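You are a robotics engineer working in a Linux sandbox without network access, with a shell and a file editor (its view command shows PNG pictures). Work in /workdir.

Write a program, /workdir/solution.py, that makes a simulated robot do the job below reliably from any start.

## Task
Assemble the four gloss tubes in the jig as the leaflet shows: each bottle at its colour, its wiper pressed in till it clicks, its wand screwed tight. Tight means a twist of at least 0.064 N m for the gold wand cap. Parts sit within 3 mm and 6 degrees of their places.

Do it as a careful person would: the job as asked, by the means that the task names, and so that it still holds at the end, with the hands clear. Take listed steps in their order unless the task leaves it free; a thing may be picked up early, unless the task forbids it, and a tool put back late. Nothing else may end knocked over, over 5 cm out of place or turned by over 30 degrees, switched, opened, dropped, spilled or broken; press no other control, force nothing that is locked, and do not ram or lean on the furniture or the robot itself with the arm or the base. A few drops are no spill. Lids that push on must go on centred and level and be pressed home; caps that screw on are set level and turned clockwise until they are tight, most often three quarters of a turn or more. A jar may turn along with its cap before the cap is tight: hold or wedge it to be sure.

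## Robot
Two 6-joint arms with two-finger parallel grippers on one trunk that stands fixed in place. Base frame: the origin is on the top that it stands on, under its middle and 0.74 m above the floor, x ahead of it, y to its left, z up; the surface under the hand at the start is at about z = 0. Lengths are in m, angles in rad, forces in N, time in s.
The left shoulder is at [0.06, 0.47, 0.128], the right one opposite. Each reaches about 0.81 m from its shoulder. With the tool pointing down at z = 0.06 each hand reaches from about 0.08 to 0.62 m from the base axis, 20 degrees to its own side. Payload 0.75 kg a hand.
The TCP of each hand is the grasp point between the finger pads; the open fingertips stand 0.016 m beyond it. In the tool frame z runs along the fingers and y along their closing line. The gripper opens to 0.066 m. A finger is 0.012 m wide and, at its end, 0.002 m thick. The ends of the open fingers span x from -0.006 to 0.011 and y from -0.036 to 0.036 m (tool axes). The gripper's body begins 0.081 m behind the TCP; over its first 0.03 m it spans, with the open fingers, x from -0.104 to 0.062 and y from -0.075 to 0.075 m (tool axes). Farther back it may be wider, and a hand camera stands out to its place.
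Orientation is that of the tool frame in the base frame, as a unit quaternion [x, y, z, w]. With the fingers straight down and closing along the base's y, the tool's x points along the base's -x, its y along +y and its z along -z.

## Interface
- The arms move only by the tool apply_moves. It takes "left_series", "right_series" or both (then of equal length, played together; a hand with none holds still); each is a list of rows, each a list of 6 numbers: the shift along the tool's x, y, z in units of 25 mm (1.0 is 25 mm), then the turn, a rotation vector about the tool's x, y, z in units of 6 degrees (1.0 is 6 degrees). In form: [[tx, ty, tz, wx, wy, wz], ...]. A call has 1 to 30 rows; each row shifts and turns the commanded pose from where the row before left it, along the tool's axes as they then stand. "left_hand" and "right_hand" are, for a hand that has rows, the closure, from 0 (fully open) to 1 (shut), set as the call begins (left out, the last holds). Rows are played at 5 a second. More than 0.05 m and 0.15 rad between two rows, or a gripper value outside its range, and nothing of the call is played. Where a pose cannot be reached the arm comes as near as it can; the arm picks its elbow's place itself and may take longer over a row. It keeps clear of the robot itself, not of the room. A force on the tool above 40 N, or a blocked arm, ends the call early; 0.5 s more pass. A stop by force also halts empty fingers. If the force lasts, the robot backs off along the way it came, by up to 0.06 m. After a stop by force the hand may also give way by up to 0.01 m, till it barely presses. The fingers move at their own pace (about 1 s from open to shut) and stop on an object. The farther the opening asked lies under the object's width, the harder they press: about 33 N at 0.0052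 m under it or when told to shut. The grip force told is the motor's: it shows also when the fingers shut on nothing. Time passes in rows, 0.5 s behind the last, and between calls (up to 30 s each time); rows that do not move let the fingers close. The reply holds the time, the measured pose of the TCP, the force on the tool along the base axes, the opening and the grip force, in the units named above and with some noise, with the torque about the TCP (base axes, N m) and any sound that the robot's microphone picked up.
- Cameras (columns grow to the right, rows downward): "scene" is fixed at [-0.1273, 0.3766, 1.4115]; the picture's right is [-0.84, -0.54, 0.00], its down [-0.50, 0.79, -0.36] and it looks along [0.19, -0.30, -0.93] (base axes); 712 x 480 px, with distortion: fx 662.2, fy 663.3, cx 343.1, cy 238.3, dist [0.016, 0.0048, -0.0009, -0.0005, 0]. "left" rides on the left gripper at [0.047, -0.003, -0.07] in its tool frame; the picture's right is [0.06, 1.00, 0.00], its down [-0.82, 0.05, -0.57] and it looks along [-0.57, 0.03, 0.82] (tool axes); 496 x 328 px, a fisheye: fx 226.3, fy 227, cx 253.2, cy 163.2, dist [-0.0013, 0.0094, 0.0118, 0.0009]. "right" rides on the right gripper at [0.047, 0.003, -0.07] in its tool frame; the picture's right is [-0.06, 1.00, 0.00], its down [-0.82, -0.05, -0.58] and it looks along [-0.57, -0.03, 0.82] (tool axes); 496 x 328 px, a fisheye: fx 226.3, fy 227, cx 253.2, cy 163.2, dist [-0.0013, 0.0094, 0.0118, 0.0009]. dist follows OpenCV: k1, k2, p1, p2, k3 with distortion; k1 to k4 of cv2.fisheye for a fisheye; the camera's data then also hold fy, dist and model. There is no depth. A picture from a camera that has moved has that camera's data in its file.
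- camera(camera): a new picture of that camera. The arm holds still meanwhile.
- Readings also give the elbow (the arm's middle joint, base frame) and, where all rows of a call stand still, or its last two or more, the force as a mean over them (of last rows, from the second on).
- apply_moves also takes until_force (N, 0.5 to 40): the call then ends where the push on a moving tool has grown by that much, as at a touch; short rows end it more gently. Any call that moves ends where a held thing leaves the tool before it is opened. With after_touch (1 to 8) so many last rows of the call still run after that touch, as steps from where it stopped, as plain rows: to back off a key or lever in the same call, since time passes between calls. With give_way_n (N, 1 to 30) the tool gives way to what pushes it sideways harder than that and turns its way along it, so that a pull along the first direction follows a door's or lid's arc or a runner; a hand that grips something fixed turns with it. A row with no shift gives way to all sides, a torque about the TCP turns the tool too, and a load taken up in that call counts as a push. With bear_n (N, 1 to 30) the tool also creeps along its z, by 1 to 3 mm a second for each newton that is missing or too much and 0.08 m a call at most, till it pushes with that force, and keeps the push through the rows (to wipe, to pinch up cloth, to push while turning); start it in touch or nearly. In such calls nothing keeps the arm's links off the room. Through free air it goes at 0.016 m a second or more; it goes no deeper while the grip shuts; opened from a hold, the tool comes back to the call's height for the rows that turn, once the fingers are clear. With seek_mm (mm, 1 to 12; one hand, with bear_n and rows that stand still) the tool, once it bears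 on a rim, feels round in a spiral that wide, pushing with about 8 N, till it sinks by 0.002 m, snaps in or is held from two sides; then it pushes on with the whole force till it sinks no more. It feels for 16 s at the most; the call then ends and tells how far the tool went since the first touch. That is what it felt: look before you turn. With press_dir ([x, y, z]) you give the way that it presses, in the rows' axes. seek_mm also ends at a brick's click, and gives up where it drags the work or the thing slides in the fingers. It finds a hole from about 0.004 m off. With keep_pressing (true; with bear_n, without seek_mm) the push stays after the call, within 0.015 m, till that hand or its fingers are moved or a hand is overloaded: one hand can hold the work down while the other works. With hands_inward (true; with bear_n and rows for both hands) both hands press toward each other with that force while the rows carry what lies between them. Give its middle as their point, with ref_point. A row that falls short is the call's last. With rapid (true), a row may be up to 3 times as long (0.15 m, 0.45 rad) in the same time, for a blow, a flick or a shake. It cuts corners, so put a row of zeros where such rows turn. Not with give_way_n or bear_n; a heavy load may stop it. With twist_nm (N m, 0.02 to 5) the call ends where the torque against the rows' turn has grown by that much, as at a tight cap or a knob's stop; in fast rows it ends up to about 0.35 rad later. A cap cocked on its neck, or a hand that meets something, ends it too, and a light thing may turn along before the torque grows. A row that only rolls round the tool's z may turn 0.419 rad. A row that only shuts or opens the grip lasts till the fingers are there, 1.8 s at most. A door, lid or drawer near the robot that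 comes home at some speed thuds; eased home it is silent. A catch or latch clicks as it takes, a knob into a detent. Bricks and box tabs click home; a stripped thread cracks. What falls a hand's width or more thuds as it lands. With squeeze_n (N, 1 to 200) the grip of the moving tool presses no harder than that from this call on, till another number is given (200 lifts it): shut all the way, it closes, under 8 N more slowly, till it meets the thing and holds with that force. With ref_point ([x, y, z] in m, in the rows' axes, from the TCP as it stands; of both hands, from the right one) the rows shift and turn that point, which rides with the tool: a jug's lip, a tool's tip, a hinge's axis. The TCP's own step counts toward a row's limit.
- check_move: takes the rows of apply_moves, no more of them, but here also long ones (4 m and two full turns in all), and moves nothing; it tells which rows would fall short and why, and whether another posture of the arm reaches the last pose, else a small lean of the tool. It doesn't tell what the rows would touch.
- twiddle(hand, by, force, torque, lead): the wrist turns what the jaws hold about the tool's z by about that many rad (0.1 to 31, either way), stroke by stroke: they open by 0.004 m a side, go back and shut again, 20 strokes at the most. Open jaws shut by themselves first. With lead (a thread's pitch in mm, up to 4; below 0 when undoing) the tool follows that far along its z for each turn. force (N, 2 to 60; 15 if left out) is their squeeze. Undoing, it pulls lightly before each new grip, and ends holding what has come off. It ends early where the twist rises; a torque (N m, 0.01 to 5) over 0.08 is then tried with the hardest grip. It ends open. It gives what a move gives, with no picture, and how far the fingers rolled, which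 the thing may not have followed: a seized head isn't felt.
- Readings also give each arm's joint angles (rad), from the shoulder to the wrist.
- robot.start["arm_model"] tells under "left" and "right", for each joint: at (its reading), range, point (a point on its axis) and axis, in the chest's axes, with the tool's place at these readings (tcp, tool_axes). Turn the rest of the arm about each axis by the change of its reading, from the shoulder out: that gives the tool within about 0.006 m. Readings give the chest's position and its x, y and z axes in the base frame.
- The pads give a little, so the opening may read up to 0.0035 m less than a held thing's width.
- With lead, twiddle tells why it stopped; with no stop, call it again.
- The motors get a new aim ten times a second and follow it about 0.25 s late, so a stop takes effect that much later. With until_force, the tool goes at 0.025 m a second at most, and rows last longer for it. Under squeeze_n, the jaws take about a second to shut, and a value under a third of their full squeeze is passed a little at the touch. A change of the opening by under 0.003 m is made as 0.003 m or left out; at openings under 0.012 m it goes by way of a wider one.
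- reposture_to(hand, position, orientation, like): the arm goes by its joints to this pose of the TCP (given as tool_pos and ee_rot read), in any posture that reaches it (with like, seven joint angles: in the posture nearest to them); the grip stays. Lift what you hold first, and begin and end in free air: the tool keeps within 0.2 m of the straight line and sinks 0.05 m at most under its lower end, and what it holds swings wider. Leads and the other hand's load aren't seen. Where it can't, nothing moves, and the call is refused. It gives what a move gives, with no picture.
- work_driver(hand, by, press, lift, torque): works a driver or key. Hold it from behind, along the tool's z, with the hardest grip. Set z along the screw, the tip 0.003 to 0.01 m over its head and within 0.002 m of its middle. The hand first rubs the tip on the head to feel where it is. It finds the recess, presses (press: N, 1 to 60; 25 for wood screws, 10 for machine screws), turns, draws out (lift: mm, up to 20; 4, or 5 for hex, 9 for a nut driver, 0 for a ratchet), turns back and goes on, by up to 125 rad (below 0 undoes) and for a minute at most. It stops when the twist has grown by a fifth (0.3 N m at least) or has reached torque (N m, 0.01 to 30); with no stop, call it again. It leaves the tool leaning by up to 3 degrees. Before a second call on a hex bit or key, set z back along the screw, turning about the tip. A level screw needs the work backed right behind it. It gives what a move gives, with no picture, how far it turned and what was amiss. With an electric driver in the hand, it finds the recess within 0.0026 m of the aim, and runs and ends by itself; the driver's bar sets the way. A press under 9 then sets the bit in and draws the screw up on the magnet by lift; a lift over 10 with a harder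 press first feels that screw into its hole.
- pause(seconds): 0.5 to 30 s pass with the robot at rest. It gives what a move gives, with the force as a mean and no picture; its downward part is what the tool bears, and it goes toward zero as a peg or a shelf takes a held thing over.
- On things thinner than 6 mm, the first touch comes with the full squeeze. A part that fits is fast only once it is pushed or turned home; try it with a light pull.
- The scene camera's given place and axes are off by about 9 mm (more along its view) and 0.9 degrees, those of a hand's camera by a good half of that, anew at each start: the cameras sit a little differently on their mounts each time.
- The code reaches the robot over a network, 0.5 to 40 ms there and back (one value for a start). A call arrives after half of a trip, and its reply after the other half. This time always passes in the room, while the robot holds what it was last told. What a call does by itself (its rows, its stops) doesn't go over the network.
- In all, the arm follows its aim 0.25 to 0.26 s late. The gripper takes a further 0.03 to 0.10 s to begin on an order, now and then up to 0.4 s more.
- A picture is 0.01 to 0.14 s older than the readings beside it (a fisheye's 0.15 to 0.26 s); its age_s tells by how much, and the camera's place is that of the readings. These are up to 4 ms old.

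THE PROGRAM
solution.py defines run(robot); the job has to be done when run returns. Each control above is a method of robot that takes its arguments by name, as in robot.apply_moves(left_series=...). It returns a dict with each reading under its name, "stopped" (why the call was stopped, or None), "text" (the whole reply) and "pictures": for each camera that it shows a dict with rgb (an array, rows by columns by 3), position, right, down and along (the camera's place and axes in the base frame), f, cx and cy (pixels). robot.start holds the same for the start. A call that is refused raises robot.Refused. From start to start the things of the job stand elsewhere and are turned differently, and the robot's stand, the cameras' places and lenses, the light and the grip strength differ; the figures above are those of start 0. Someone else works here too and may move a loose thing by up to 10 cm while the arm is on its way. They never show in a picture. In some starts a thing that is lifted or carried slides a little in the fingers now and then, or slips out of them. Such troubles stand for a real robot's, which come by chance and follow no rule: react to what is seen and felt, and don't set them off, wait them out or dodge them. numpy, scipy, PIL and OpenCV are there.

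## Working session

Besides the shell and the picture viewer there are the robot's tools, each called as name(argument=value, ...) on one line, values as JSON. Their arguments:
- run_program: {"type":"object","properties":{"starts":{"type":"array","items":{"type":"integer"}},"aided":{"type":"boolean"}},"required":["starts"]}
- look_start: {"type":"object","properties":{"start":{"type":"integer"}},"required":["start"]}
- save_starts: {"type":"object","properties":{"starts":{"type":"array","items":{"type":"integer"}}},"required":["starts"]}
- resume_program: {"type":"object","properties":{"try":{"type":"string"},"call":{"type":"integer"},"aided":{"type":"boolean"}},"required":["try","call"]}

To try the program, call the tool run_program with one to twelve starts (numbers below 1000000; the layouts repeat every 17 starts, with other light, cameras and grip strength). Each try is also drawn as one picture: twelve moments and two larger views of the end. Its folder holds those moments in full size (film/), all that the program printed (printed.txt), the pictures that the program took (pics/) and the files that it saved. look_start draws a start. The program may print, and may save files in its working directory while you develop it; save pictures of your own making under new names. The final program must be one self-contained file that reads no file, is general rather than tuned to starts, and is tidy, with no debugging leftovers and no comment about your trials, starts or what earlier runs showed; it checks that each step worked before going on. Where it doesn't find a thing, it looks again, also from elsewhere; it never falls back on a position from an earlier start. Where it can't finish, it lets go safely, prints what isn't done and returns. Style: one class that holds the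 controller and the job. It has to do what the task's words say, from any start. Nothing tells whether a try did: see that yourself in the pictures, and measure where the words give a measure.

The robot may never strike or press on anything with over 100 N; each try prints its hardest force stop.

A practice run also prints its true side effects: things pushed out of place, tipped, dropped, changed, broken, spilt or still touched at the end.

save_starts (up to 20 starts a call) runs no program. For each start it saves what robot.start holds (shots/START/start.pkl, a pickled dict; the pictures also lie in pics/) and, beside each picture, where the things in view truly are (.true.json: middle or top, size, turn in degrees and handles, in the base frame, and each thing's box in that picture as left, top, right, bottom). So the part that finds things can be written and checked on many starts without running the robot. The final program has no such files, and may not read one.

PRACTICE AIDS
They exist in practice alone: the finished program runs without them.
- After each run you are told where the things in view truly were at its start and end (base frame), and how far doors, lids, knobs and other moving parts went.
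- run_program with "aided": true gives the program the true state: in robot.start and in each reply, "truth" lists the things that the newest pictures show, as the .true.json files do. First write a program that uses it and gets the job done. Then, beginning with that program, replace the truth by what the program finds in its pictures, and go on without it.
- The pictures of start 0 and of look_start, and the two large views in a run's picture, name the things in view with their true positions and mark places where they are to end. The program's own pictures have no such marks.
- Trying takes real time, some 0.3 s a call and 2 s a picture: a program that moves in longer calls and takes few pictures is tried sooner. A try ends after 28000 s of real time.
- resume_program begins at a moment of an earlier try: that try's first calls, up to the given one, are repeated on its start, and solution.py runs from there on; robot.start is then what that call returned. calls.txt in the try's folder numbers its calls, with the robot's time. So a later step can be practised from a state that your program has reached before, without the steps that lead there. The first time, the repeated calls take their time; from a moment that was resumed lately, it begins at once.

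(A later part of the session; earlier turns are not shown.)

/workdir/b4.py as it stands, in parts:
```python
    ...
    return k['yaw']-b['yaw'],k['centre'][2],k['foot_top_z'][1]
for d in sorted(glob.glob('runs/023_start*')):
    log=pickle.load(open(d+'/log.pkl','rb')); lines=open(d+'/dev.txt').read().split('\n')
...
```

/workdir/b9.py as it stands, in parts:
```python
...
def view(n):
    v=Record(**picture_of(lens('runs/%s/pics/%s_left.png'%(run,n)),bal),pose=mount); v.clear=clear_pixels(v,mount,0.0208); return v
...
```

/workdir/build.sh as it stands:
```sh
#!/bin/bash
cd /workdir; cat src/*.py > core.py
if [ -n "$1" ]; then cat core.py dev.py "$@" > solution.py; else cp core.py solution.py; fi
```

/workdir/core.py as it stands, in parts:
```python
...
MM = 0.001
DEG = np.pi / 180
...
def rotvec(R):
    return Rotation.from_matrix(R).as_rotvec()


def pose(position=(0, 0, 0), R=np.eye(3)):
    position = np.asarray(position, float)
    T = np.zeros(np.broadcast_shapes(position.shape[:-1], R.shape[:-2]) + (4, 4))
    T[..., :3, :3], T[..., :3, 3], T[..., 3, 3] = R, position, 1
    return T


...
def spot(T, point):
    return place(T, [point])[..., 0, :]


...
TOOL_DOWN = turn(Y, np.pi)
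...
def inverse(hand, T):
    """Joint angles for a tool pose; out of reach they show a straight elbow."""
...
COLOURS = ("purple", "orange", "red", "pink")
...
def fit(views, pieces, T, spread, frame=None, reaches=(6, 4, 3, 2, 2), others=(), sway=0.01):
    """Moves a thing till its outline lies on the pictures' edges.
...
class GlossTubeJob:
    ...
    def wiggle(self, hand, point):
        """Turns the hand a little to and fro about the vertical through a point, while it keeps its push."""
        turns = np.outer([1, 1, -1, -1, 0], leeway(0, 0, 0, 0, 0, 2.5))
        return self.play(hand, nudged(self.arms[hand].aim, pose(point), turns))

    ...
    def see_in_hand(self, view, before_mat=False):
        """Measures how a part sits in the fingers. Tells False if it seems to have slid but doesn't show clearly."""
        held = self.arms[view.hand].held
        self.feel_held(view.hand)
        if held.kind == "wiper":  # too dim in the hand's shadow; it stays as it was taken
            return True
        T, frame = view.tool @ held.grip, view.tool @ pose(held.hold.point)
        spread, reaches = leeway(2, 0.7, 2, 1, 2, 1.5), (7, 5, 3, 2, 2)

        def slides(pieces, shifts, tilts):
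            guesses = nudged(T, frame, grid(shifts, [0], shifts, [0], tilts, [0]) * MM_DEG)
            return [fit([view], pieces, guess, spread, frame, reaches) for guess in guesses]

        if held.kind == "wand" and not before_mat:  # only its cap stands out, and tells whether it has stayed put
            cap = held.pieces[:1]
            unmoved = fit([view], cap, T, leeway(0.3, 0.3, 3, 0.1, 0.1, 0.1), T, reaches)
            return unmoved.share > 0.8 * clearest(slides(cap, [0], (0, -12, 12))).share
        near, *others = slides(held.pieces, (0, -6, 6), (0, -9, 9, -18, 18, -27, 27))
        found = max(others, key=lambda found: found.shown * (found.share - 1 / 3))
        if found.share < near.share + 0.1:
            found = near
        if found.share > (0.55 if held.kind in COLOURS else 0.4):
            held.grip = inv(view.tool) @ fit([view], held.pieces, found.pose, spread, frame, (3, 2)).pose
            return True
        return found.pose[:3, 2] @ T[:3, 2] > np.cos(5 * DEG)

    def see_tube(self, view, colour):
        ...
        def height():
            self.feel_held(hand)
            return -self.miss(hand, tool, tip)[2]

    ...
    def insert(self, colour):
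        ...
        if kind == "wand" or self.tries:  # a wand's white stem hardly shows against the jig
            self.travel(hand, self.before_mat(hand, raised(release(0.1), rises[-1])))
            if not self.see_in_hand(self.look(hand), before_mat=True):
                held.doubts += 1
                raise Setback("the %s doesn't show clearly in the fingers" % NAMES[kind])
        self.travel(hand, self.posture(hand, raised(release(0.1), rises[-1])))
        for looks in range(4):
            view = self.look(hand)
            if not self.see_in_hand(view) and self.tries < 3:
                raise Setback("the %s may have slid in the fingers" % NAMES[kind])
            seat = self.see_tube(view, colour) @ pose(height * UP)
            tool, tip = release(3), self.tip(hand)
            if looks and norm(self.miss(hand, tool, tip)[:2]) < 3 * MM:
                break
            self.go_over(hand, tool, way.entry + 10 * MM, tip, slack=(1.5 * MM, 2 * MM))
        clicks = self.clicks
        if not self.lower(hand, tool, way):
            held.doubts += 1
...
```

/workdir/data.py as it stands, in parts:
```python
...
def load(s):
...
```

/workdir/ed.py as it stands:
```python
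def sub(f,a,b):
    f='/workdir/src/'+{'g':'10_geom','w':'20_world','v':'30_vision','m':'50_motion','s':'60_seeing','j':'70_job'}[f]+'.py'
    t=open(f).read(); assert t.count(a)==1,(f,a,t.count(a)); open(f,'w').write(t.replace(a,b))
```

View /workdir/viz/c16.png

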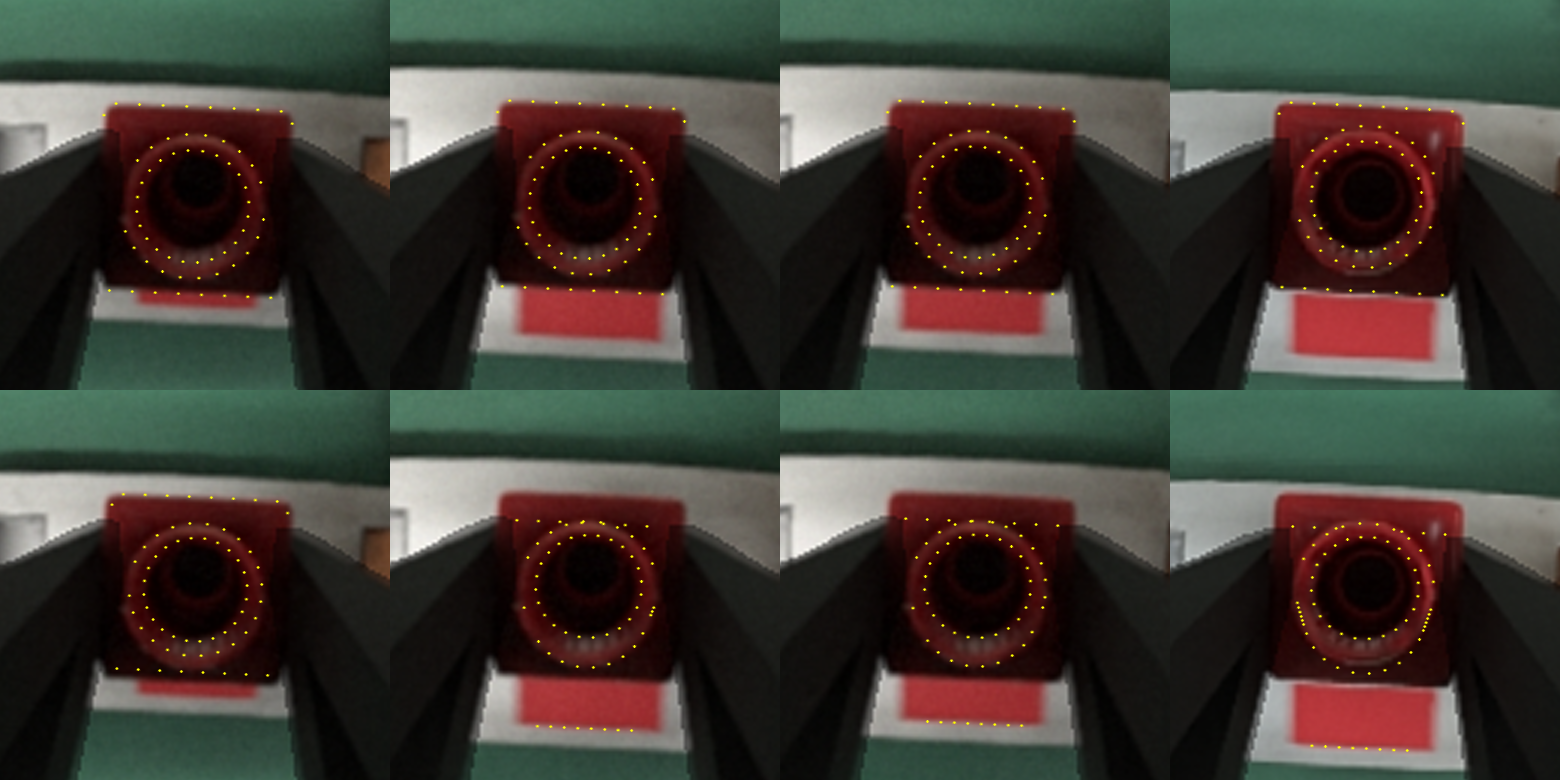

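```bash
cd /workdir && cat > e32.py <<'E'
from ed import sub
sub('s','''        found = max(others, key=lambda found: found.shown * (found.share - 1 / 3))
        if found.share < near.share + 0.1:
            found = near
        if found.share > (0.55 if held.kind in COLOURS else 0.4):
            held.grip = inv(view.tool) @ fit([view], held.pieces, found.pose, spread, frame, (3, 2)).pose
            return True
        return found.pose[:3, 2] @ T[:3, 2] > np.cos(5 * DEG)
''','''        far = max(others, key=lambda found: found.shown * (found.share - 1 / 3))
        slid = far.share > near.share + 0.1
        found = far if slid and before_mat else near  # over the jig, a label can pass for a bottle's side
        clear = found.share > (0.55 if held.kind in COLOURS else 0.4)
        if clear:
            held.grip = inv(view.tool) @ fit([view], held.pieces, found.pose, spread, frame, (3, 2)).pose
        return not slid or (clear and before_mat)
''')
sub('j','''            if not self.see_in_hand(view) and self.tries < 3:
''','''            if not self.see_in_hand(view) and self.tries < 2:
''')
E
python3 e32.py && ./build.sh && python3 - <<'E'
import pickle,numpy as np
rows=pickle.load(open('/tmp/c6_0.pkl','rb'))+pickle.load(open('/tmp/c6_1.pkl','rb'))
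def ang(a,b): return np.degrees(np.arccos(np.clip(a[:3,2]@b[:3,2],-1,1)))
for a in (0,6,16):
    n=al=miss=0
    for r in rows:
        if a not in r['fits']: continue
        near,*o=r['fits'][a]; far=max(o,key=lambda x:x[2]*(x[1]-1/3)); n+=1
        if far[1]>near[1]+0.1:
            al+=1
            if a==0: print('  ',r['run'],r['call'],round(r['lean']),near[1],far[1],ang(near[0],far[0]))
        elif ang(near[0],r['g0'])>4: miss+=1
    print(a,n,'alarms',al,'silent >4deg',miss)
E
sed -i "s#runs/023_start#runs/030_start#" b4.py; OMP_NUM_THREADS=1 python3 b4.py | tail -45 | cut -c1-200
```

```text
   016_start35 209 28 0.3188406 0.5954106 1.2143419598393674
   016_start35 212 28 0.31219807 0.55384386 1.0372778336431268
   018_start63 113 14 0.33240324 0.7863248 0.4771619557139964
   018_start63 117 14 0.38706142 0.7361405 0.1692776366310905
   023_start88 113 14 0.47219205 0.76406693 0.6063729325814367
   023_start88 116 14 0.4545538 0.7636218 2.238308654472501
0 331 alarms 6 silent >4deg 0
6 164 alarms 31 silent >4deg 10
16 164 alarms 162 silent >4deg 2
720.0 030105 ora l fr 0.02+-0.02 [0.01 0.05 0.01 0.04 0.12 0.24] ooooo. 0.11 0.104
720.0 030105 pin l fr 0.01+-0.01 [0.01 0.01 0.06 0.2  0.12 0.24 0.29] oooo... 0.11 0.104
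720.0 030106 pur r fr 0.02+-0.02 [0.02 0.02 0.07 0.13 0.12 0.24 0.23] ooo.... 0.11 0.104
720.0 030106 ora l fr 0.01+-0.01 [0.03 0.01 0.11 0.19 0.14 0.21 0.27] ooo.... 0.11 0.104
720.0 030106 pin l fr -0.01+-0.01 [-0.02 -0.01  0.07  0.14  0.15  0.11  0.23] ooo.... 0.11 0.104
720.0 030107 pur r fr 0.00+-0.03 [-0.02  0.03  0.08  0.12  0.11  0.2   0.18] ooo.... 0.11 0.104
720.0 030107 ora r fr 0.03+-0.03 [ 0.03 -0.02  0.06  0.08  0.09  0.21  0.2 ] ooo.... 0.11 0.104
720.0 030107 red l fr 0.02+-0.03 [-0.03 -0.01 -0.02  0.05  0.17  0.2 ] ooooo. 0.11 0.104
720.0 030108 pur r fr 0.01+-0.02 [-0.01  0.02  0.03  0.06  0.22  0.22] ooooo. 0.11 0.104
720.0 030108 ora l fr 0.02+-0.02 [0.08 0.06 0.08 0.12 0.09 0.23 0.25] o...... 0.11 0.104
720.0 030108 red l fr 0.02+-0.02 [0.01 0.08 0.06 0.05 0.13 0.19 0.25] oo..o.. 0.11 0.104
720.0 030108 pin l fr 0.01+-0.02 [ 0.    0.05 -0.02 -0.02  0.1   0.17  0.31] ooooo.. 0.11 0.104
720.0 030109 pur r fr 0.01+-0.02 [-0.01  0.01  0.1   0.1   0.13  0.17  0.33] ooo.... 0.11 0.104
720.0 030109 ora r fr 0.03+-0.02 [-0.02 -0.04 -0.06  0.01  0.24  0.23] ooooo. 0.11 0.104
720.0 030109 red l fr 0.03+-0.02 [-0.04 -0.03 -0.05  0.03  0.25  0.2 ] ooooo. 0.11 0.104
720.0 030110 pur r fr 0.01+-0.02 [ 0.03  0.   -0.01  0.05  0.25  0.28] ooooo. 0.11 0.104
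720.0 030110 ora l fr 0.00+-0.02 [0.03 0.02 0.06 0.12 0.1  0.21 0.2 ] oooo... 0.11 0.104
720.0 030110 red l fr 0.01+-0.02 [0.02 0.01 0.09 0.11 0.13 0.18 0.1 ] ooo.... 0.11 0.104
720.0 030110 pin l fr 0.01+-0.01 [ 0.01 -0.03  0.08  0.09  0.11  0.12  0.25] ooo.... 0.11 0.104
720.0 030111 ora l fr 0.01+-0.02 [ 0.    0.01 -0.05  0.06  0.28  0.23] ooooo. 0.11 0.104
720.0 030111 red l fr 0.02+-0.02 [0.   0.01 0.09 0.1  0.07 0.12 0.12] ooo.... 0.11 0.104
720.0 030111 pin l fr 0.03+-0.02 [-0.05 -0.01 -0.01  0.01  0.09  0.15  0.31] ooooo.. 0.11 0.104
720.0 030112 pur r fr 0.02+-0.02 [-0.    0.02 -0.02  0.06  0.25  0.24] ooooo. 0.11 0.104
720.0 030112 ora r fr 0.01+-0.02 [-0.   -0.01 -0.    0.05  0.3   0.24] ooooo. 0.11 0.104
720.0 030112 red l fr 0.01+-0.02 [0.   0.03 0.05 0.07 0.1  0.12 0.3 ] oooo... 0.11 0.104
720.0 030112 pin l fr 0.02+-0.02 [-0.   -0.    0.07  0.11  0.1   0.14  0.25] ooo.... 0.11 0.104
720.0 030113 pur r fr 0.02+-0.01 [0.02 0.04 0.07 0.14 0.12 0.22 0.19] ooo.... 0.11 0.104
720.0 030113 ora l fr 0.00+-0.02 [0.03 0.05 0.09 0.11 0.13 0.09 0.28] ooo.... 0.11 0.104
720.0 030113 red l fr 0.02+-0.02 [-0.02 -0.01  0.01  0.04  0.23  0.32] ooooo. 0.11 0.104
720.0 030114 pur r fr 0.01+-0.02 [0.01 0.03 0.08 0.11 0.1  0.13 0.19] ooo.... 0.11 0.104
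720.0 030114 pin l fr 0.00+-0.03 [0.02 0.04 0.1  0.13 0.09 0.08 0.18] ooo.... 0.11 0.104
721.0 030105 pur r fr 0.01+-0.02 [0.02 0.02 0.08 0.12 0.12 0.18 0.25] ooo.... 0.11 0.104
721.0 030105 red l fr 0.02+-0.02 [-0.01  0.01  0.07  0.12  0.11  0.13  0.16] ooo.... 0.11 0.104
721.0 030106 red l fr 0.01+-0.02 [0.   0.01 0.01 0.04 0.22 0.27] ooooo. 0.11 0.104
721.0 030107 pin l fr 0.01+-0.01 [-0.02  0.05 -0.02  0.06  0.13  0.17  0.3 ] ooooo.. 0.11 0.104
721.0 030109 pin l fr 0.04+-0.02 [ 0.01 -0.03 -0.   -0.01  0.2   0.27] ooooo. 0.11 0.104
721.0 030111 pur r fr -0.01+-0.01 [ 0.01  0.03 -0.01  0.1   0.15  0.17  0.34] oooo... 0.11 0.104
721.0 030113 pin l fr 0.01+-0.02 [0.06 0.12 0.03 0.14 0.08 0.27 0.13] oo..... 0.11 0.104
721.0 030114 ora r fr 0.02+-0.02 [-0.01 -0.    0.09  0.07  0.11  0.11  0.2 ] ooo.... 0.11 0.104
721.0 030114 red l fr 0.02+-0.02 [ 0.04 -0.04  0.    0.05  0.1   0.14  0.27] ooooo.. 0.11 0.104
40 (array([720., 721.]), array([31,  9]))
```

```bash
cd /workdir && cat > c17.py <<'E'
import glob,re,pickle,sys,numpy as np
n=w=0
for d in sorted(glob.glob('runs/%s_start*'%sys.argv[1])):
    L=open(d+'/dev.txt').read().split('\n'); cur=None; kind=None
    for l in L:
        p=l.split()
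        if len(p)<4: continue
        if p[3]=='see_in_hand': kind=p[5]
        if p[3]=='lower': cur=dict(call=p[0],kind=kind,pushes=[])
        if cur and p[3]=='push':
            v=re.findall(r'\[([^\]]*)\]',l); cur['pushes'].append((int(p[0]),float(v[0].split()[2])))
        if cur and p[3] in('fingers','!!'):
            P=cur['pushes']; base={'wiper':2,'wand':6}.get(cur['kind'],4); n+=1
            gaps=[b[0]-a[0] for a,b in zip(P,P[1:])]
            if len(P)>base or max(gaps,default=1)>1: print(d[5:],cur['call'],cur['kind'],P)
            cur=None
print(n)
E
python3 c17.py 030
```

```text
030_start107 154 orange [(162, -3.5), (163, -9.1), (165, -0.4), (166, -2.6)]
030_start109 196 red [(204, -1.0), (205, -7.1), (216, -1.7), (217, -7.8), (222, -0.0), (223, -6.1), (230, -1.5), (231, -7.6), (240, -1.1), (241, -6.9), (247, -1.1), (248, -6.8), (257, -1.3), (258, -7.3)]
030_start112 115 purple [(120, -3.1), (121, -8.9), (133, -4.0), (141, -4.0), (152, -5.7), (162, -3.5), (164, 4.9), (165, -0.6), (166, -2.5)]
030_start112 227 red [(233, -2.8), (234, -8.5), (236, 0.4), (237, -2.2)]
030_start112 363 wiper [(372, -4.1), (377, -4.3), (388, -1.0), (389, -4.4)]
030_start114 114 purple [(121, -3.8), (123, 3.5), (124, 2.5), (125, -2.5)]
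122
```

```bash
cd /workdir && cat > e33.py <<'E'
from ed import sub
sub('s','''        slid = far.share > near.share + 0.1
        found = far if slid and before_mat else near  # over the jig, a label can pass for a bottle's side
        clear = found.share > (0.55 if held.kind in COLOURS else 0.4)
        if clear:
            held.grip = inv(view.tool) @ fit([view], held.pieces, found.pose, spread, frame, (3, 2)).pose
        return not slid or (clear and before_mat)
''','''        found = far if far.share > near.share + 0.1 else near
        turned = found.pose[:3, 2] @ T[:3, 2] < np.cos(5 * DEG)
        doubtful = turned and not before_mat  # one of the jig's labels can pass for a bottle's side
        if found.share > (0.55 if held.kind in COLOURS else 0.4) and not doubtful:
            held.grip = inv(view.tool) @ fit([view], held.pieces, found.pose, spread, frame, (3, 2)).pose
            return True
        return not turned
''')
E
python3 e33.py && ./build.sh && awk '$1>=97 && $1<=172' runs/030_start112/dev.txt | cut -c1-170; python3 - <<'E'
import pickle,numpy as np
from core import *
np.set_printoptions(precision=2,suppress=True,linewidth=200)
log=pickle.load(open('runs/030_start112/log.pkl','rb'))
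for c in (119,120,121,122,133,134,141,142,152,153,162,163,164):
    r=log[c][2]; h='left'; T=pose(r[h+'_tool_pos'],Rotation.from_quat(r[h+'_ee_rot']).as_matrix())
    print(c,T[:3,3]*1e3,np.degrees(rotvec(T[:3,:3]@TOOL_DOWN.T)),inverse(h,T),r[h+'_ft_force'],r[h+'_moment'])
for c in (114,115,168,169):
    if log[c][2].get('truth'): print(c,[(t['name'],t['centre'],t['yaw'],t['tilt']) for t in log[c][2]['truth'] if 'purple' in t['name'] or 'jig' in t['name']])
E
```

```text
  97  179  142        see_again purple True err [ 4.1  2.6 -0.4] tilt 0/0 yaw 3.9 sh 0.61/117 last 0.23/110 n27
  99  183  142        settle [-0.9  0.8 -0.3 -0.1  0.4 -0.1] 
 101  184  144        see_again purple True err [ 3.8  2.3 -0.8] tilt 0/0 yaw 1.4 sh 0.64/114 last 0.35/108 n27
 103  187  144        settle [-0.4  0.2  0.2  0.1 -0.4 -0.2] 
 104  188  144        push True [ 0.   0.7 -2.3] F [0.7 0.6 2.7]
 105  189  144        settle [ 0.4  0.6  0.8 -0.3 -0.   0.2] 
 107  191  144        fingers 0 -> 23.2 
 111  197  145    see_in_hand True purple slid [-2.1  0.2 -0.8] [ 0.4 -0.2  0.1] | err [ 7.   1.8 -0.3] tilt 1/1 yaw 1.2 w23.2 sh 0.71/108 last 0.70/107 n64
 111  197  146    see_tube purple err [5.8 1.7 0. ] tilt 0/0 yaw 0.3 sh 0.91/49 last 0.91/49 n10
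 113  201  146    settle [-1.1 -0.2  0.4 -0.2  0.4  0.2] 
 115  202  148    see_in_hand True purple slid [-2.1  0.1 -0.9] [ 0.6 -0.1  0.6] | err [6.8 1.8 0.3] tilt 0/1 yaw 0.6 w23.2 sh 0.72/108 last 0.70/108 n64
 115  202  148    see_tube purple err [5.9 1.6 0.3] tilt 0/0 yaw 0.3 sh 0.89/56 last 0.88/55 n10
 115  202  148    lower left
 118  207  148      settle [ 0.5 -0.7  1.2 -0.2  0.1  0.1] 
 119  207  148      settle [ 0.2 -0.7  0.5 -0.3  0.2  0. ] 
 120  208  148      push True [-0.1  0.6 -3.1] F [  6.  -10.8   2.1]
 121  209  148      push True [-0.1  0.8 -8.9] F [ 3.9 -8.2  8.6]
 128  215  148      settle [-0.6  1.3 -1.4  0.3  0.4 -0.3] 
 132  218  148      settle [ 0.7 -0.3  1.9 -0.2  0.1  0.1] 
 133  219  148      push True [ 0.2  1.5 -4. ] F [  5.7 -10.8   2.9]
 139  225  148      settle [ 0.3  0.5 -1.  -0.2 -0.  -0. ] 
 140  225  148      settle [-0.2 -0.9  1.7 -0.5  0.2  0.3] 
 141  226  148      push True [-0.  -0.6 -4. ] F [ 4.8 -5.4  3.1]
 148  233  148      settle [ 0.2  0.5  1.1  0.3 -0.   0. ] 
 151  235  149      settle [ 0.2  0.3  1.7  0.2  0.1 -0.1] 
 152  236  149      push True [ 0.8  0.8 -5.7] F [ 1.8 -1.2 13.5]
 157  240  149      settle [-0.7  0.2 -0.7  0.2  0.1  0.1] 
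 161  243  149      settle [ 0.3  0.3 -1.3  0.6 -0.  -0. ] 
 162  244  149      push True [ 1.3 -0.9 -3.5] F [ 0.4 -4.2  7.8]
 164  247  149      push True [ 1.6 -0.1  4.9] F [  6.6 -15.3  -0.3]
 165  247  149      push True [ 1.6 -0.2 -0.6] F [  5.8 -13.1   2. ]
 166  248  149      push True [ 1.9  0.1 -2.5] F [ 1.3 -3.9 15.7]
 168  250  149    fingers 44 -> 44.0 
 171  252  149    see_tube purple err [ 6.6  1.9 -0.3] tilt 0/0 yaw 0.2 sh 0.66/160 last 0.50/106 n11
 171  252  149    seated purple 1 True sh 0.52/106 last 0.52/106 n1
 171  252  149  advance orange
 171  252  149    fetch orange
 171  252  150      take orange@[310. 231.  37.] left a14 h55 o44 lean14 side0 c0.5
119 [326.4 -60.7 100.9] [ -9.32 -10.73 -90.57] [ 1.07  0.78  0.8   0.1   1.36 -0.52] [6.8, -11.7, 2.4] [0.21, 0.07, -0.01]
120 [326.7 -61.6  96.5] [ -9.47 -11.13 -90.95] [ 1.07  0.78  0.82  0.1   1.34 -0.53] [6.0, -10.8, 2.1] [0.23, 0.03, -0.04]
121 [326.7 -61.7  96.3] [ -9.6  -11.51 -91.09] [ 1.07  0.77  0.83  0.1   1.32 -0.54] [3.9, -8.2, 8.6] [0.42, 0.19, 0.0]
122 [326.6 -61.2  93.2] [ -9.98 -11.52 -90.99] [ 1.07  0.77  0.85  0.1   1.31 -0.54] [4.5, -8.0, 1.9] [0.19, 0.18, -0.03]
133 [326.4 -59.9  97.4] [ -9.71 -11.37 -90.6 ] [ 1.07  0.76  0.85  0.1   1.32 -0.53] [5.7, -10.8, 2.9] [0.2, 0.09, 0.0]
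134 [326.1 -60.2  96.9] [-10.24 -11.52 -90.9 ] [ 1.07  0.76  0.85  0.11  1.31 -0.54] [7.0, -14.0, 3.5] [0.08, 0.13, -0.01]
141 [326.7 -62.9  97.4] [ -9.46 -11.25 -90.78] [ 1.08  0.78  0.81  0.1   1.34 -0.53] [4.8, -5.4, 3.1] [0.28, 0.04, -0.05]
142 [326.7 -63.1  97.8] [ -9.97 -11.25 -90.92] [ 1.07  0.78  0.81  0.1   1.34 -0.54] [4.0, -4.3, -0.4] [0.24, 0.18, -0.05]
152 [323.7 -60.4  99. ] [-10.22 -11.5  -90.33] [ 1.07  0.75  0.86  0.11  1.31 -0.53] [1.8, -1.2, 13.5] [0.24, 0.2, -0.01]
153 [325.7 -60.6  97.1] [-10.23 -11.64 -90.57] [ 1.07  0.76  0.86  0.11  1.31 -0.53] [-2.4, 6.6, 3.7] [-0.39, -0.15, -0.01]
162 [327.6 -61.3  96.9] [ -9.97 -11.12 -90.52] [ 1.07  0.78  0.82  0.11  1.33 -0.53] [0.4, -4.2, 7.8] [0.15, 0.11, -0.06]
163 [327.1 -62.3  88.3] [ -9.72 -10.36 -90.97] [ 1.07  0.8   0.81  0.1   1.33 -0.54] [1.6, -5.6, 3.5] [0.0, 0.18, -0.03]
164 [327.3 -62.3  82.5] [ -9.72 -10.61 -90.64] [ 1.07  0.79  0.84  0.1   1.31 -0.53] [6.6, -15.3, -0.3] [-0.06, 0.11, -0.09]
114 [('capping jig', [0.318, 0.023, 0.017], -90.0, 0), ('purple gloss bottle', [0.326, -0.064, 0.08], 179.0, 1)]
115 [('capping jig', [0.318, 0.023, 0.017], -90.0, 0), ('purple gloss bottle', [0.326, -0.064, 0.08], 179.0, 1)]
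168 [('capping jig', [0.318, 0.023, 0.017], -90.0, 0), ('purple gloss bottle', [0.326, -0.064, 0.047], -180.0, 0)]
169 [('capping jig', [0.318, 0.023, 0.017], -90.0, 0), ('purple gloss bottle', [0.326, -0.064, 0.047], -180.0, 0)]
```

```bash
cd /workdir && cat > e34.py <<'E'
from ed import sub
sub('j','''                if moving and square and height() > max(rise + 3.5 * MM, way.home):  # its corners may have caught
                    moving = self.wiggle(hand, spot(T, tip))
                if not moving or height() > rise + 3.5 * MM:
                    break
''','''                reached = height()
                if moving and square and reached > max(rise + 3.5 * MM, way.home):  # its corners may have caught
                    moving = self.wiggle(hand, spot(T, tip))
                if not moving or height() > max(rise + 3.5 * MM, reached - 2 * MM):
                    break
''')
E
python3 e34.py && cat j1.py && ./build.sh j1.py && python3 -c "import solution"
```

```text
def main(job,rec):
    "fault injection"
    rng=np.random.default_rng(int(abs(rec.start['left_tool_pos'][0]*1e4+rec.start['right_tool_pos'][1]*1e6))+SEED)
    plan={k:(int(rng.integers(4)),rng.uniform(0,1)) for k,p in ODDS.items() if rng.uniform()<p}; rec.note('FAULTS',plan)
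    def due(key,stage): return key in plan and sum(s>=stage for s in job.stages.values())==plan[key][0]
    play,lower,travel,insert=job.play,job.lower,job.travel,job.insert; state=Record(travelling=False)
    def travel_(*a,**k):
        state.travelling=True
        try: return travel(*a,**k)
        finally: state.travelling=False
    def play_(hand,aims,**o):
        held=job.arms[hand].held
        if held and state.travelling:
            key='bottle' if held.kind in COLOURS else held.kind
            if due(key,{'bottle':1,'wiper':2,'wand':4}[key]):
                k=int(plan.pop(key)[1]*max(len(aims)-5,0))
                if k: play(hand,aims[:k],**o)
                rec.note('DROP',held.kind,job.tool(hand)[:3,3]*1e3)
                play(hand,aims[k:k+3],**{hand+'_hand':1-(held.hold.width+.012)/FULL_OPENING}); job.fingers(hand,0); return False
        return play(hand,aims,**o)
    def lower_(hand,tool,way):
        if job.arms[hand].held.kind=='wiper' and due('shallow',2):
            u=plan.pop('shallow')[1]; rec.note('SHALLOW',u); T=pose(2.2*MM*turn(Z,u*6.28)[:,0])@tool
            job.go_over(hand,T,way.entry+4*MM); job.glide(hand,raised(T,9*MM),learn=False); return True
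        return lower(hand,tool,way)
    def insert_(colour):
        if due('jig',1) and any(a.held for a in job.arms.values()):
            u=plan.pop('jig')[1]; rec.note('JIG MOVED',u); job.jig.pose=pose(.07*turn(Z,u*6.28)[:,0])@job.jig.pose@pose(R=turn(Z,.2))
        return insert(colour)
    job.play,job.lower,job.travel,job.insert=play_,lower_,travel_,insert_
    job.run()
SEED=2; ODDS=dict(bottle=.5,wiper=.8,wand=1,shallow=.6,jig=.2)
```

run_program(starts=[115,116,117,118,119,120,121,122], aided=true)

```text
start 115: the program ran to its end; ended at 1633 s after 1092 calls; force stops 0; side effects: none; picture: runs/031_start115/film.png
truly, at the start (base frame, m): capping jig middle [0.218, 0.023, 0.017], turned -90.0 degrees; pink gloss bottle middle [0.308, 0.246, 0.043], turned -54.0 degrees; red gloss bottle middle [0.01, 0.299, 0.037], turned -157.0 degrees; orange gloss bottle middle [0.07, 0.191, 0.037], turned -175.0 degrees; purple gloss bottle middle [0.271, 0.298, 0.043], turned -54.0 degrees; neck wiper middle [0.041, -0.155, 0.006], turned -134.0 degrees; gold wand cap middle [0.308, -0.265, 0.01], turned 99.0 degrees; neck wiper middle [0.123, -0.278, 0.006], turned -175.0 degrees; gold wand cap middle [0.281, -0.026, 0.01], turned -118.0 degrees; neck wiper middle [0.08, -0.325, 0.006], turned -18.0 degrees; gold wand cap middle [0.288, -0.409, 0.011], turned -88.0 degrees; neck wiper middle [0.143, -0.33, 0.006], turned 175.0 degrees; gold wand cap middle [0.193, -0.119, 0.011], turned 101.0 degrees; gloss tube leaflet middle [0.483, 0.042, 0.133], turned -91.0 degrees; wand rack middle [0.238, -0.248, 0.034], turned -90.0 degrees; bottle board middle [0.264, 0.253, 0.008], turned -54.0 degrees
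truly, at the end (base frame, m): capping jig middle [0.218, 0.023, 0.017], turned -90.0 degrees; pink gloss bottle middle [0.226, 0.11, 0.047], turned -91.0 degrees; red gloss bottle middle [0.226, 0.052, 0.047], turned 179.0 degrees; orange gloss bottle middle [0.226, -0.006, 0.047], turned 179.0 degrees; purple gloss bottle middle [0.226, -0.064, 0.047], turned -90.0 degrees; gold wand cap middle [0.226, 0.11, 0.061], turned -22.0 degrees; gold wand cap middle [0.226, -0.064, 0.061], turned 60.0 degrees; gold wand cap middle [0.226, -0.006, 0.061], turned -126.0 degrees; gold wand cap middle [0.226, 0.052, 0.061], turned 36.0 degrees; wand rack middle [0.238, -0.248, 0.034], turned -90.0 degrees; bottle board middle [0.263, 0.253, 0.008], turned -54.0 degrees; blue air hose middle [0.393, 0.39, 0.004]; black air hose middle [0.393, -0.345, 0.004]; black hose plug middle [0.371, -0.457, 0.007], turned 0.0 degrees; blue hose plug middle [0.371, 0.502, 0.007], turned 180.0 degrees; black hose plug middle [0.415, -0.457, 0.007], turned 0.0 degrees
Setback: the right arm was stopped on its way
Setback: the wiper doesn't show straight in the pink tube
Setback: the right arm was stopped on its way
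The purple tube is finished.
The orange tube is finished.
The red tube is finished.
The pink tube is finished.

start 116: the program ran to its end; ended at 1843 s after 1226 calls; force stops 0; side effects: none; picture: runs/031_start116/film.png
truly, at the start (base frame, m): capping jig middle [0.218, 0.073, 0.017], turned -90.0 degrees; pink gloss bottle middle [0.331, 0.206, 0.037], turned 47.0 degrees; red gloss bottle middle [0.195, 0.358, 0.043], turned -92.0 degrees; orange gloss bottle middle [0.193, 0.294, 0.043], turned -92.0 degrees; purple gloss bottle middle [0.259, 0.356, 0.043], turned -92.0 degrees; gold wand cap middle [0.323, -0.155, 0.01], turned -117.0 degrees; gold wand cap middle [0.381, -0.209, 0.011], turned -108.0 degrees; neck wiper middle [0.19, -0.184, 0.014], turned -54.0 degrees; gold wand cap middle [0.306, 0.003, 0.01], turned -100.0 degrees; gold wand cap middle [0.249, -0.134, 0.018], turned -90.0 degrees; wand rack middle [0.238, -0.198, 0.034], turned -90.0 degrees; gloss tube leaflet middle [0.496, 0.055, 0.133], turned -85.0 degrees; black air hose middle [0.393, -0.295, 0.004]; bottle board middle [0.226, 0.325, 0.008], turned -92.0 degrees; black air hose middle [0.478, -0.295, 0.004]; black hose plug middle [0.371, -0.407, 0.007], turned 0.0 degrees
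truly, at the end (base frame, m): capping jig middle [0.218, 0.073, 0.017], turned -90.0 degrees; pink gloss bottle middle [0.226, 0.16, 0.047], turned 0.0 degrees; red gloss bottle middle [0.226, 0.102, 0.047], turned -91.0 degrees; orange gloss bottle middle [0.226, 0.044, 0.047], turned -91.0 degrees; purple gloss bottle middle [0.226, -0.014, 0.047], turned -91.0 degrees; neck wiper middle [0.226, 0.16, 0.078], turned 0.0 degrees; gold wand cap middle [0.226, 0.044, 0.061], turned -47.0 degrees; gold wand cap middle [0.226, -0.014, 0.061], turned 43.0 degrees; gold wand cap middle [0.226, 0.102, 0.061], turned -143.0 degrees; bottle board middle [0.226, 0.325, 0.008], turned -92.0 degrees; black hose plug middle [0.371, -0.407, 0.007], turned 0.0 degrees; wand rack middle [0.238, -0.198, 0.034], turned -90.0 degrees; blue air hose middle [0.393, 0.441, 0.004]; black air hose middle [0.393, -0.295, 0.004]; black hose plug middle [0.415, -0.407, 0.007], turned 0.0 degrees; black hose plug middle [0.456, -0.407, 0.007], turned 0.0 degrees
Setback: the right arm was stopped on its way
Setback: no wand is in sight
Setback: no wand is in sight
Setback: no wand is in sight
Setback: no wand is in sight
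Setback: no wand is in sight
Setback: no wand is in sight
Setback: no wand is in sight
Setback: no wand is in sight
The purple tube is finished.
The orange tube is finished.
The red tube is finished.
The pink tube is not finished: it has no wand.

start 117: the program ran to its end; ended at 1404 s after 989 calls; force stops 0; side effects: none; picture: runs/031_start117/film.png
truly, at the start (base frame, m): capping jig middle [0.218, 0.023, 0.017], turned -90.0 degrees; pink gloss bottle middle [0.319, 0.192, 0.037], turned -113.0 degrees; red gloss bottle middle [0.183, 0.297, 0.043], turned -83.0 degrees; orange gloss bottle middle [0.191, 0.234, 0.043], turned -83.0 degrees; purple gloss bottle middle [0.247, 0.305, 0.043], turned -83.0 degrees; neck wiper middle [0.146, -0.174, 0.006], turned -155.0 degrees; gold wand cap middle [0.304, 0.05, 0.01], turned 83.0 degrees; neck wiper middle [0.208, -0.205, 0.014], turned -134.0 degrees; gold wand cap middle [0.248, -0.164, 0.018], turned 72.0 degrees; neck wiper middle [0.111, -0.216, 0.006], turned -161.0 degrees; gold wand cap middle [0.232, -0.352, 0.011], turned -129.0 degrees; neck wiper middle [0.085, -0.349, 0.006], turned -102.0 degrees; gold wand cap middle [0.311, -0.336, 0.011], turned 150.0 degrees; gloss tube leaflet middle [0.494, 0.037, 0.133], turned -87.0 degrees; wand rack middle [0.238, -0.248, 0.034], turned -90.0 degrees; black air hose middle [0.393, -0.345, 0.004]
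truly, at the end (base frame, m): capping jig middle [0.218, 0.023, 0.017], turned -90.0 degrees; pink gloss bottle middle [0.226, 0.11, 0.047], turned -91.0 degrees; red gloss bottle middle [0.226, 0.052, 0.047], turned -91.0 degrees; orange gloss bottle middle [0.226, -0.006, 0.047], turned -180.0 degrees; purple gloss bottle middle [0.226, -0.064, 0.047], turned 179.0 degrees; gold wand cap middle [0.226, -0.006, 0.061], turned -12.0 degrees; gold wand cap middle [0.226, 0.11, 0.061], turned 170.0 degrees; gold wand cap middle [0.226, -0.064, 0.061], turned -152.0 degrees; gold wand cap middle [0.226, 0.052, 0.061], turned -39.0 degrees; wand rack middle [0.24, -0.246, 0.034], turned -91.0 degrees; bottle board middle [0.219, 0.27, 0.008], turned -83.0 degrees; blue air hose middle [0.393, 0.391, 0.004]; black air hose middle [0.393, -0.345, 0.004]; black hose plug middle [0.371, -0.457, 0.007], turned 0.0 degrees; blue hose plug middle [0.371, 0.502, 0.007], turned 180.0 degrees; black hose plug middle [0.415, -0.457, 0.007], turned 0.0 degrees
Setback: the left arm was stopped on its way
Setback: the right arm was stopped on its way
The purple tube is finished.
The orange tube is finished.
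The red tube is finished.
The pink tube is finished.

start 118: the program ran to its end; ended at 1761 s after 1114 calls; force stops 2, the hardest at 52 N; side effects: none; picture: runs/031_start118/film.png
truly, at the start (base frame, m): capping jig middle [0.268, 0.073, 0.017], turned -90.0 degrees; pink gloss bottle middle [0.364, 0.163, 0.037], turned 87.0 degrees; red gloss bottle middle [0.159, 0.359, 0.037], turned 19.0 degrees; orange gloss bottle middle [0.119, 0.154, 0.037], turned -103.0 degrees; purple gloss bottle middle [0.323, 0.348, 0.043], turned -93.0 degrees; neck wiper middle [0.26, -0.145, 0.014], turned -109.0 degrees; gold wand cap middle [0.228, -0.115, 0.015], turned 169.0 degrees; neck wiper middle [0.123, -0.289, 0.006], turned -116.0 degrees; gold wand cap middle [0.27, -0.07, 0.01], turned 173.0 degrees; neck wiper middle [0.182, -0.215, 0.006], turned -85.0 degrees; gold wand cap middle [0.36, 0.074, 0.01], turned -113.0 degrees; neck wiper middle [0.167, -0.274, 0.006], turned 77.0 degrees; gold wand cap middle [0.297, -0.32, 0.019], turned -167.0 degrees; gloss tube leaflet middle [0.528, 0.048, 0.133], turned -89.0 degrees; black air hose middle [0.443, -0.295, 0.004]; wand rack middle [0.288, -0.198, 0.034], turned -90.0 degrees
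truly, at the end (base frame, m): capping jig middle [0.268, 0.073, 0.017], turned -90.0 degrees; pink gloss bottle middle [0.276, 0.16, 0.047], turned 90.0 degrees; red gloss bottle middle [0.276, 0.102, 0.047], turned -90.0 degrees; orange gloss bottle middle [0.276, 0.044, 0.047], turned 89.0 degrees; purple gloss bottle middle [0.276, -0.014, 0.047], turned 179.0 degrees; gold wand cap middle [0.276, 0.044, 0.061], turned -94.0 degrees; neck wiper middle [0.243, -0.129, 0.014], turned -7.0 degrees; gold wand cap middle [0.27, -0.07, 0.01], turned 173.0 degrees; gold wand cap middle [0.276, -0.014, 0.061], turned 150.0 degrees; gold wand cap middle [0.276, 0.102, 0.061], turned -139.0 degrees; bottle board middle [0.289, 0.317, 0.008], turned -93.0 degrees; wand rack middle [0.289, -0.198, 0.034], turned -89.0 degrees; black hose plug middle [0.421, -0.407, 0.007], turned 0.0 degrees; blue air hose middle [0.443, 0.44, 0.004]; black air hose middle [0.443, -0.295, 0.004]; black hose plug middle [0.465, -0.407, 0.007], turned 0.0 degrees
Setback: the left arm was stopped on its way
Setback: the wiper doesn't show straight in the purple tube
Setback: the right arm was stopped on its way
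Setback: the wiper is not where it was
Setback: the wiper is not where it was
Setback: the wiper is not where it was
Setback: the wiper is not where it was
Setback: the fingers met something beside the wiper
Setback: there is no room to take the wiper
Setback: no wiper can be taken where it lies
The purple tube is finished.
The orange tube is finished.
The red tube is finished.
The pink tube is not finished: it has no wiper.

start 119: the program ran to its end; ended at 1623 s after 1112 calls; force stops 0; side effects: none; picture: runs/031_start119/film.png
truly, at the start (base frame, m): capping jig middle [0.318, 0.023, 0.017], turned -90.0 degrees; pink gloss bottle middle [0.382, 0.236, 0.043], turned -86.0 degrees; red gloss bottle middle [0.236, 0.378, 0.037], turned -124.0 degrees; orange gloss bottle middle [0.121, 0.184, 0.037], turned -49.0 degrees; purple gloss bottle middle [0.378, 0.3, 0.043], turned -86.0 degrees; neck wiper middle [0.232, -0.13, 0.006], turned -175.0 degrees; gold wand cap middle [0.453, 0.039, 0.011], turned -47.0 degrees; neck wiper middle [0.213, -0.211, 0.006], turned 19.0 degrees; gold wand cap middle [0.254, -0.407, 0.011], turned -107.0 degrees; neck wiper middle [0.13, -0.359, 0.006], turned 173.0 degrees; gold wand cap middle [0.438, -0.169, 0.011], turned -150.0 degrees; neck wiper middle [0.254, -0.297, 0.006], turned -138.0 degrees; gold wand cap middle [0.448, -0.388, 0.011], turned -138.0 degrees; gloss tube leaflet middle [0.584, 0.021, 0.133], turned -87.0 degrees; wand rack middle [0.338, -0.248, 0.034], turned -90.0 degrees; bottle board middle [0.348, 0.266, 0.008], turned -86.0 degrees
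truly, at the end (base frame, m): capping jig middle [0.318, 0.023, 0.017], turned -90.0 degrees; pink gloss bottle middle [0.326, 0.11, 0.047], turned -91.0 degrees; red gloss bottle middle [0.326, 0.052, 0.047], turned -91.0 degrees; orange gloss bottle middle [0.326, -0.006, 0.047], turned -1.0 degrees; purple gloss bottle middle [0.326, -0.064, 0.047], turned 179.0 degrees; gold wand cap middle [0.326, -0.064, 0.061], turned 158.0 degrees; gold wand cap middle [0.326, -0.006, 0.061], turned 172.0 degrees; gold wand cap middle [0.326, 0.052, 0.061], turned 171.0 degrees; gold wand cap middle [0.326, 0.11, 0.061], turned -99.0 degrees; bottle board middle [0.347, 0.267, 0.008], turned -86.0 degrees; wand rack middle [0.338, -0.248, 0.034], turned -90.0 degrees; blue air hose middle [0.493, 0.391, 0.004]; black hose plug middle [0.471, -0.457, 0.007], turned 0.0 degrees; black air hose middle [0.493, -0.345, 0.004]; blue hose plug middle [0.471, 0.502, 0.007], turned 180.0 degrees; black hose plug middle [0.515, -0.457, 0.007], turned 0.0 degrees
Setback: the wiper is not where it was
Setback: the right arm was stopped on its way
Setback: the wiper doesn't show straight in the red tube
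Setback: the right arm was stopped on its way
Setback: no wand can be taken where it lies
The purple tube is finished.
The orange tube is finished.
The red tube is finished.
The pink tube is finished.

start 120: the program ran to its end; ended at 1565 s after 1137 calls; force stops 0; side effects: none; picture: runs/031_start120/film.png
truly, at the start (base frame, m): capping jig middle [0.268, 0.073, 0.017], turned -90.0 degrees; pink gloss bottle middle [0.319, 0.282, 0.043], turned -95.0 degrees; red gloss bottle middle [0.16, 0.344, 0.037], turned 138.0 degrees; orange gloss bottle middle [0.131, 0.113, 0.037], turned 90.0 degrees; purple gloss bottle middle [0.324, 0.346, 0.043], turned -95.0 degrees; neck wiper middle [0.187, -0.089, 0.006], turned -141.0 degrees; gold wand cap middle [0.374, -0.282, 0.011], turned -143.0 degrees; neck wiper middle [0.158, -0.194, 0.006], turned -57.0 degrees; gold wand cap middle [0.35, -0.035, 0.011], turned -14.0 degrees; neck wiper middle [0.199, -0.238, 0.006], turned -110.0 degrees; gold wand cap middle [0.407, -0.266, 0.011], turned 67.0 degrees; neck wiper middle [0.212, -0.334, 0.006], turned -154.0 degrees; gold wand cap middle [0.377, -0.154, 0.01], turned 129.0 degrees; gloss tube leaflet middle [0.518, 0.072, 0.133], turned -90.0 degrees; wand rack middle [0.288, -0.198, 0.034], turned -90.0 degrees; bottle board middle [0.29, 0.317, 0.008], turned -95.0 degrees
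truly, at the end (base frame, m): capping jig middle [0.268, 0.073, 0.017], turned -90.0 degrees; pink gloss bottle middle [0.277, 0.16, 0.047], turned -90.0 degrees; red gloss bottle middle [0.182, 0.25, 0.012], turned -141.0 degrees; orange gloss bottle middle [0.276, 0.044, 0.047], turned 90.0 degrees; purple gloss bottle middle [0.276, -0.014, 0.047], turned 179.0 degrees; gold wand cap middle [0.323, -0.347, 0.011], turned -23.0 degrees; gold wand cap middle [0.276, -0.014, 0.061], turned 157.0 degrees; gold wand cap middle [0.277, 0.16, 0.061], turned 39.0 degrees; neck wiper middle [0.212, -0.334, 0.006], turned -154.0 degrees; gold wand cap middle [0.276, 0.044, 0.061], turned -151.0 degrees; bottle board middle [0.289, 0.317, 0.008], turned -95.0 degrees; wand rack middle [0.288, -0.198, 0.034], turned -90.0 degrees; black hose plug middle [0.421, -0.407, 0.007], turned 0.0 degrees; blue air hose middle [0.443, 0.44, 0.004]; black air hose middle [0.443, -0.295, 0.004]; black hose plug middle [0.465, -0.407, 0.007], turned 0.0 degrees
Setback: the jig is not where it was
Setback: the left arm was stopped on its way
Setback: no red bottle can be taken where it lies
Setback: no red bottle can be taken where it lies
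Setback: no red bottle can be taken where it lies
Setback: no red bottle can be taken where it lies
Setback: no red bottle can be taken where it lies
Setback: no red bottle can be taken where it lies
Setback: no red bottle can be taken where it lies
Setback: the right arm was stopped on its way
Setback: the right arm was stopped on its way
The purple tube is finished.
The orange tube is finished.
The red tube is not finished: its bottle is not in the jig.
The pink tube is finished.

start 121: the program ran to its end; ended at 1684 s after 1164 calls; force stops 0; side effects: none; picture: runs/031_start121/film.png
truly, at the start (base frame, m): capping jig middle [0.268, 0.073, 0.017], turned -90.0 degrees; pink gloss bottle middle [0.393, 0.17, 0.037], turned -35.0 degrees; red gloss bottle middle [0.257, 0.358, 0.043], turned -95.0 degrees; orange gloss bottle middle [0.251, 0.295, 0.043], turned -95.0 degrees; purple gloss bottle middle [0.321, 0.353, 0.043], turned -95.0 degrees; neck wiper middle [0.083, -0.139, 0.006], turned -16.0 degrees; gold wand cap middle [0.307, -0.344, 0.011], turned 157.0 degrees; neck wiper middle [0.146, -0.232, 0.006], turned -161.0 degrees; gold wand cap middle [0.37, -0.164, 0.01], turned -78.0 degrees; neck wiper middle [0.115, -0.279, 0.006], turned 179.0 degrees; gold wand cap middle [0.223, -0.359, 0.01], turned -174.0 degrees; neck wiper middle [0.187, -0.205, 0.006], turned -102.0 degrees; gold wand cap middle [0.124, -0.081, 0.01], turned 71.0 degrees; black hose plug middle [0.421, -0.407, 0.007], turned 0.0 degrees; black air hose middle [0.443, -0.295, 0.004]; black hose plug middle [0.465, -0.407, 0.007], turned 0.0 degrees
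truly, at the end (base frame, m): capping jig middle [0.268, 0.073, 0.017], turned -90.0 degrees; pink gloss bottle middle [0.276, 0.16, 0.047], turned -91.0 degrees; red gloss bottle middle [0.276, 0.102, 0.047], turned -91.0 degrees; orange gloss bottle middle [0.276, 0.044, 0.047], turned -91.0 degrees; purple gloss bottle middle [0.276, -0.014, 0.047], turned 179.0 degrees; gold wand cap middle [0.276, 0.044, 0.061], turned -144.0 degrees; gold wand cap middle [0.276, 0.16, 0.061], turned -169.0 degrees; gold wand cap middle [0.276, 0.102, 0.061], turned -174.0 degrees; gold wand cap middle [0.276, -0.014, 0.061], turned -153.0 degrees; bottle board middle [0.286, 0.324, 0.008], turned -95.0 degrees; wand rack middle [0.289, -0.197, 0.034], turned -90.0 degrees; black hose plug middle [0.421, -0.407, 0.007], turned 0.0 degrees; blue air hose middle [0.443, 0.441, 0.004]; black air hose middle [0.443, -0.295, 0.004]; black hose plug middle [0.465, -0.407, 0.007], turned 0.0 degrees; blue hose plug middle [0.421, 0.552, 0.007], turned 180.0 degrees
Setback: the jig is not where it was
Setback: the left arm was stopped on its way
Setback: the right arm was stopped on its way
Setback: the wiper is not between the fingers
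Setback: the fingers met something beside the wiper
Setback: the right arm was stopped on its way
Setback: the fingers met something beside the wand
The purple tube is finished.
The orange tube is finished.
The red tube is finished.
The pink tube is finished.

start 122: the program ran to its end; ended at 1382 s after 983 calls; force stops 0; side effects: none; picture: runs/031_start122/film.png
truly, at the start (base frame, m): capping jig middle [0.268, 0.073, 0.017], turned -90.0 degrees; pink gloss bottle middle [0.383, 0.367, 0.037], turned -17.0 degrees; red gloss bottle middle [0.248, 0.468, 0.037], turned -122.0 degrees; orange gloss bottle middle [0.255, 0.291, 0.043], turned -85.0 degrees; purple gloss bottle middle [0.314, 0.36, 0.043], turned -85.0 degrees; neck wiper middle [0.164, -0.044, 0.006], turned -7.0 degrees; gold wand cap middle [0.404, 0.089, 0.012], turned 136.0 degrees; neck wiper middle [0.146, -0.172, 0.006], turned 100.0 degrees; gold wand cap middle [0.363, -0.292, 0.012], turned 128.0 degrees; neck wiper middle [0.152, -0.281, 0.006], turned -119.0 degrees; gold wand cap middle [0.367, -0.36, 0.011], turned 35.0 degrees; neck wiper middle [0.253, -0.276, 0.014], turned -90.0 degrees; gold wand cap middle [0.349, -0.131, 0.056], turned -136.0 degrees; wand rack middle [0.288, -0.198, 0.034], turned -90.0 degrees; gloss tube leaflet middle [0.534, 0.049, 0.133], turned -102.0 degrees; bottle board middle [0.285, 0.326, 0.008], turned -85.0 degrees
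truly, at the end (base frame, m): capping jig middle [0.268, 0.073, 0.017], turned -90.0 degrees; pink gloss bottle middle [0.276, 0.16, 0.047], turned -91.0 degrees; red gloss bottle middle [0.276, 0.102, 0.047], turned 179.0 degrees; orange gloss bottle middle [0.276, 0.044, 0.047], turned -91.0 degrees; purple gloss bottle middle [0.276, -0.014, 0.047], turned 179.0 degrees; gold wand cap middle [0.276, 0.044, 0.061], turned 45.0 degrees; gold wand cap middle [0.276, 0.16, 0.061], turned 116.0 degrees; gold wand cap middle [0.276, 0.102, 0.061], turned 112.0 degrees; gold wand cap middle [0.276, -0.014, 0.061], turned -95.0 degrees; bottle board middle [0.284, 0.326, 0.008], turned -85.0 degrees; wand rack middle [0.286, -0.199, 0.034], turned -90.0 degrees; black hose plug middle [0.421, -0.407, 0.007], turned 0.0 degrees; black air hose middle [0.443, -0.295, 0.004]; blue air hose middle [0.443, 0.441, 0.004]; black hose plug middle [0.465, -0.407, 0.007], turned 0.0 degrees; black hose plug middle [0.506, -0.407, 0.007], turned 0.0 degrees
Setback: the jig is not where it was
Setback: the left arm was stopped on its way
Setback: the left arm was stopped on its way
Setback: the right arm was stopped on its way
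The purple tube is finished.
The orange tube is finished.
The red tube is finished.
The pink tube is finished.
```

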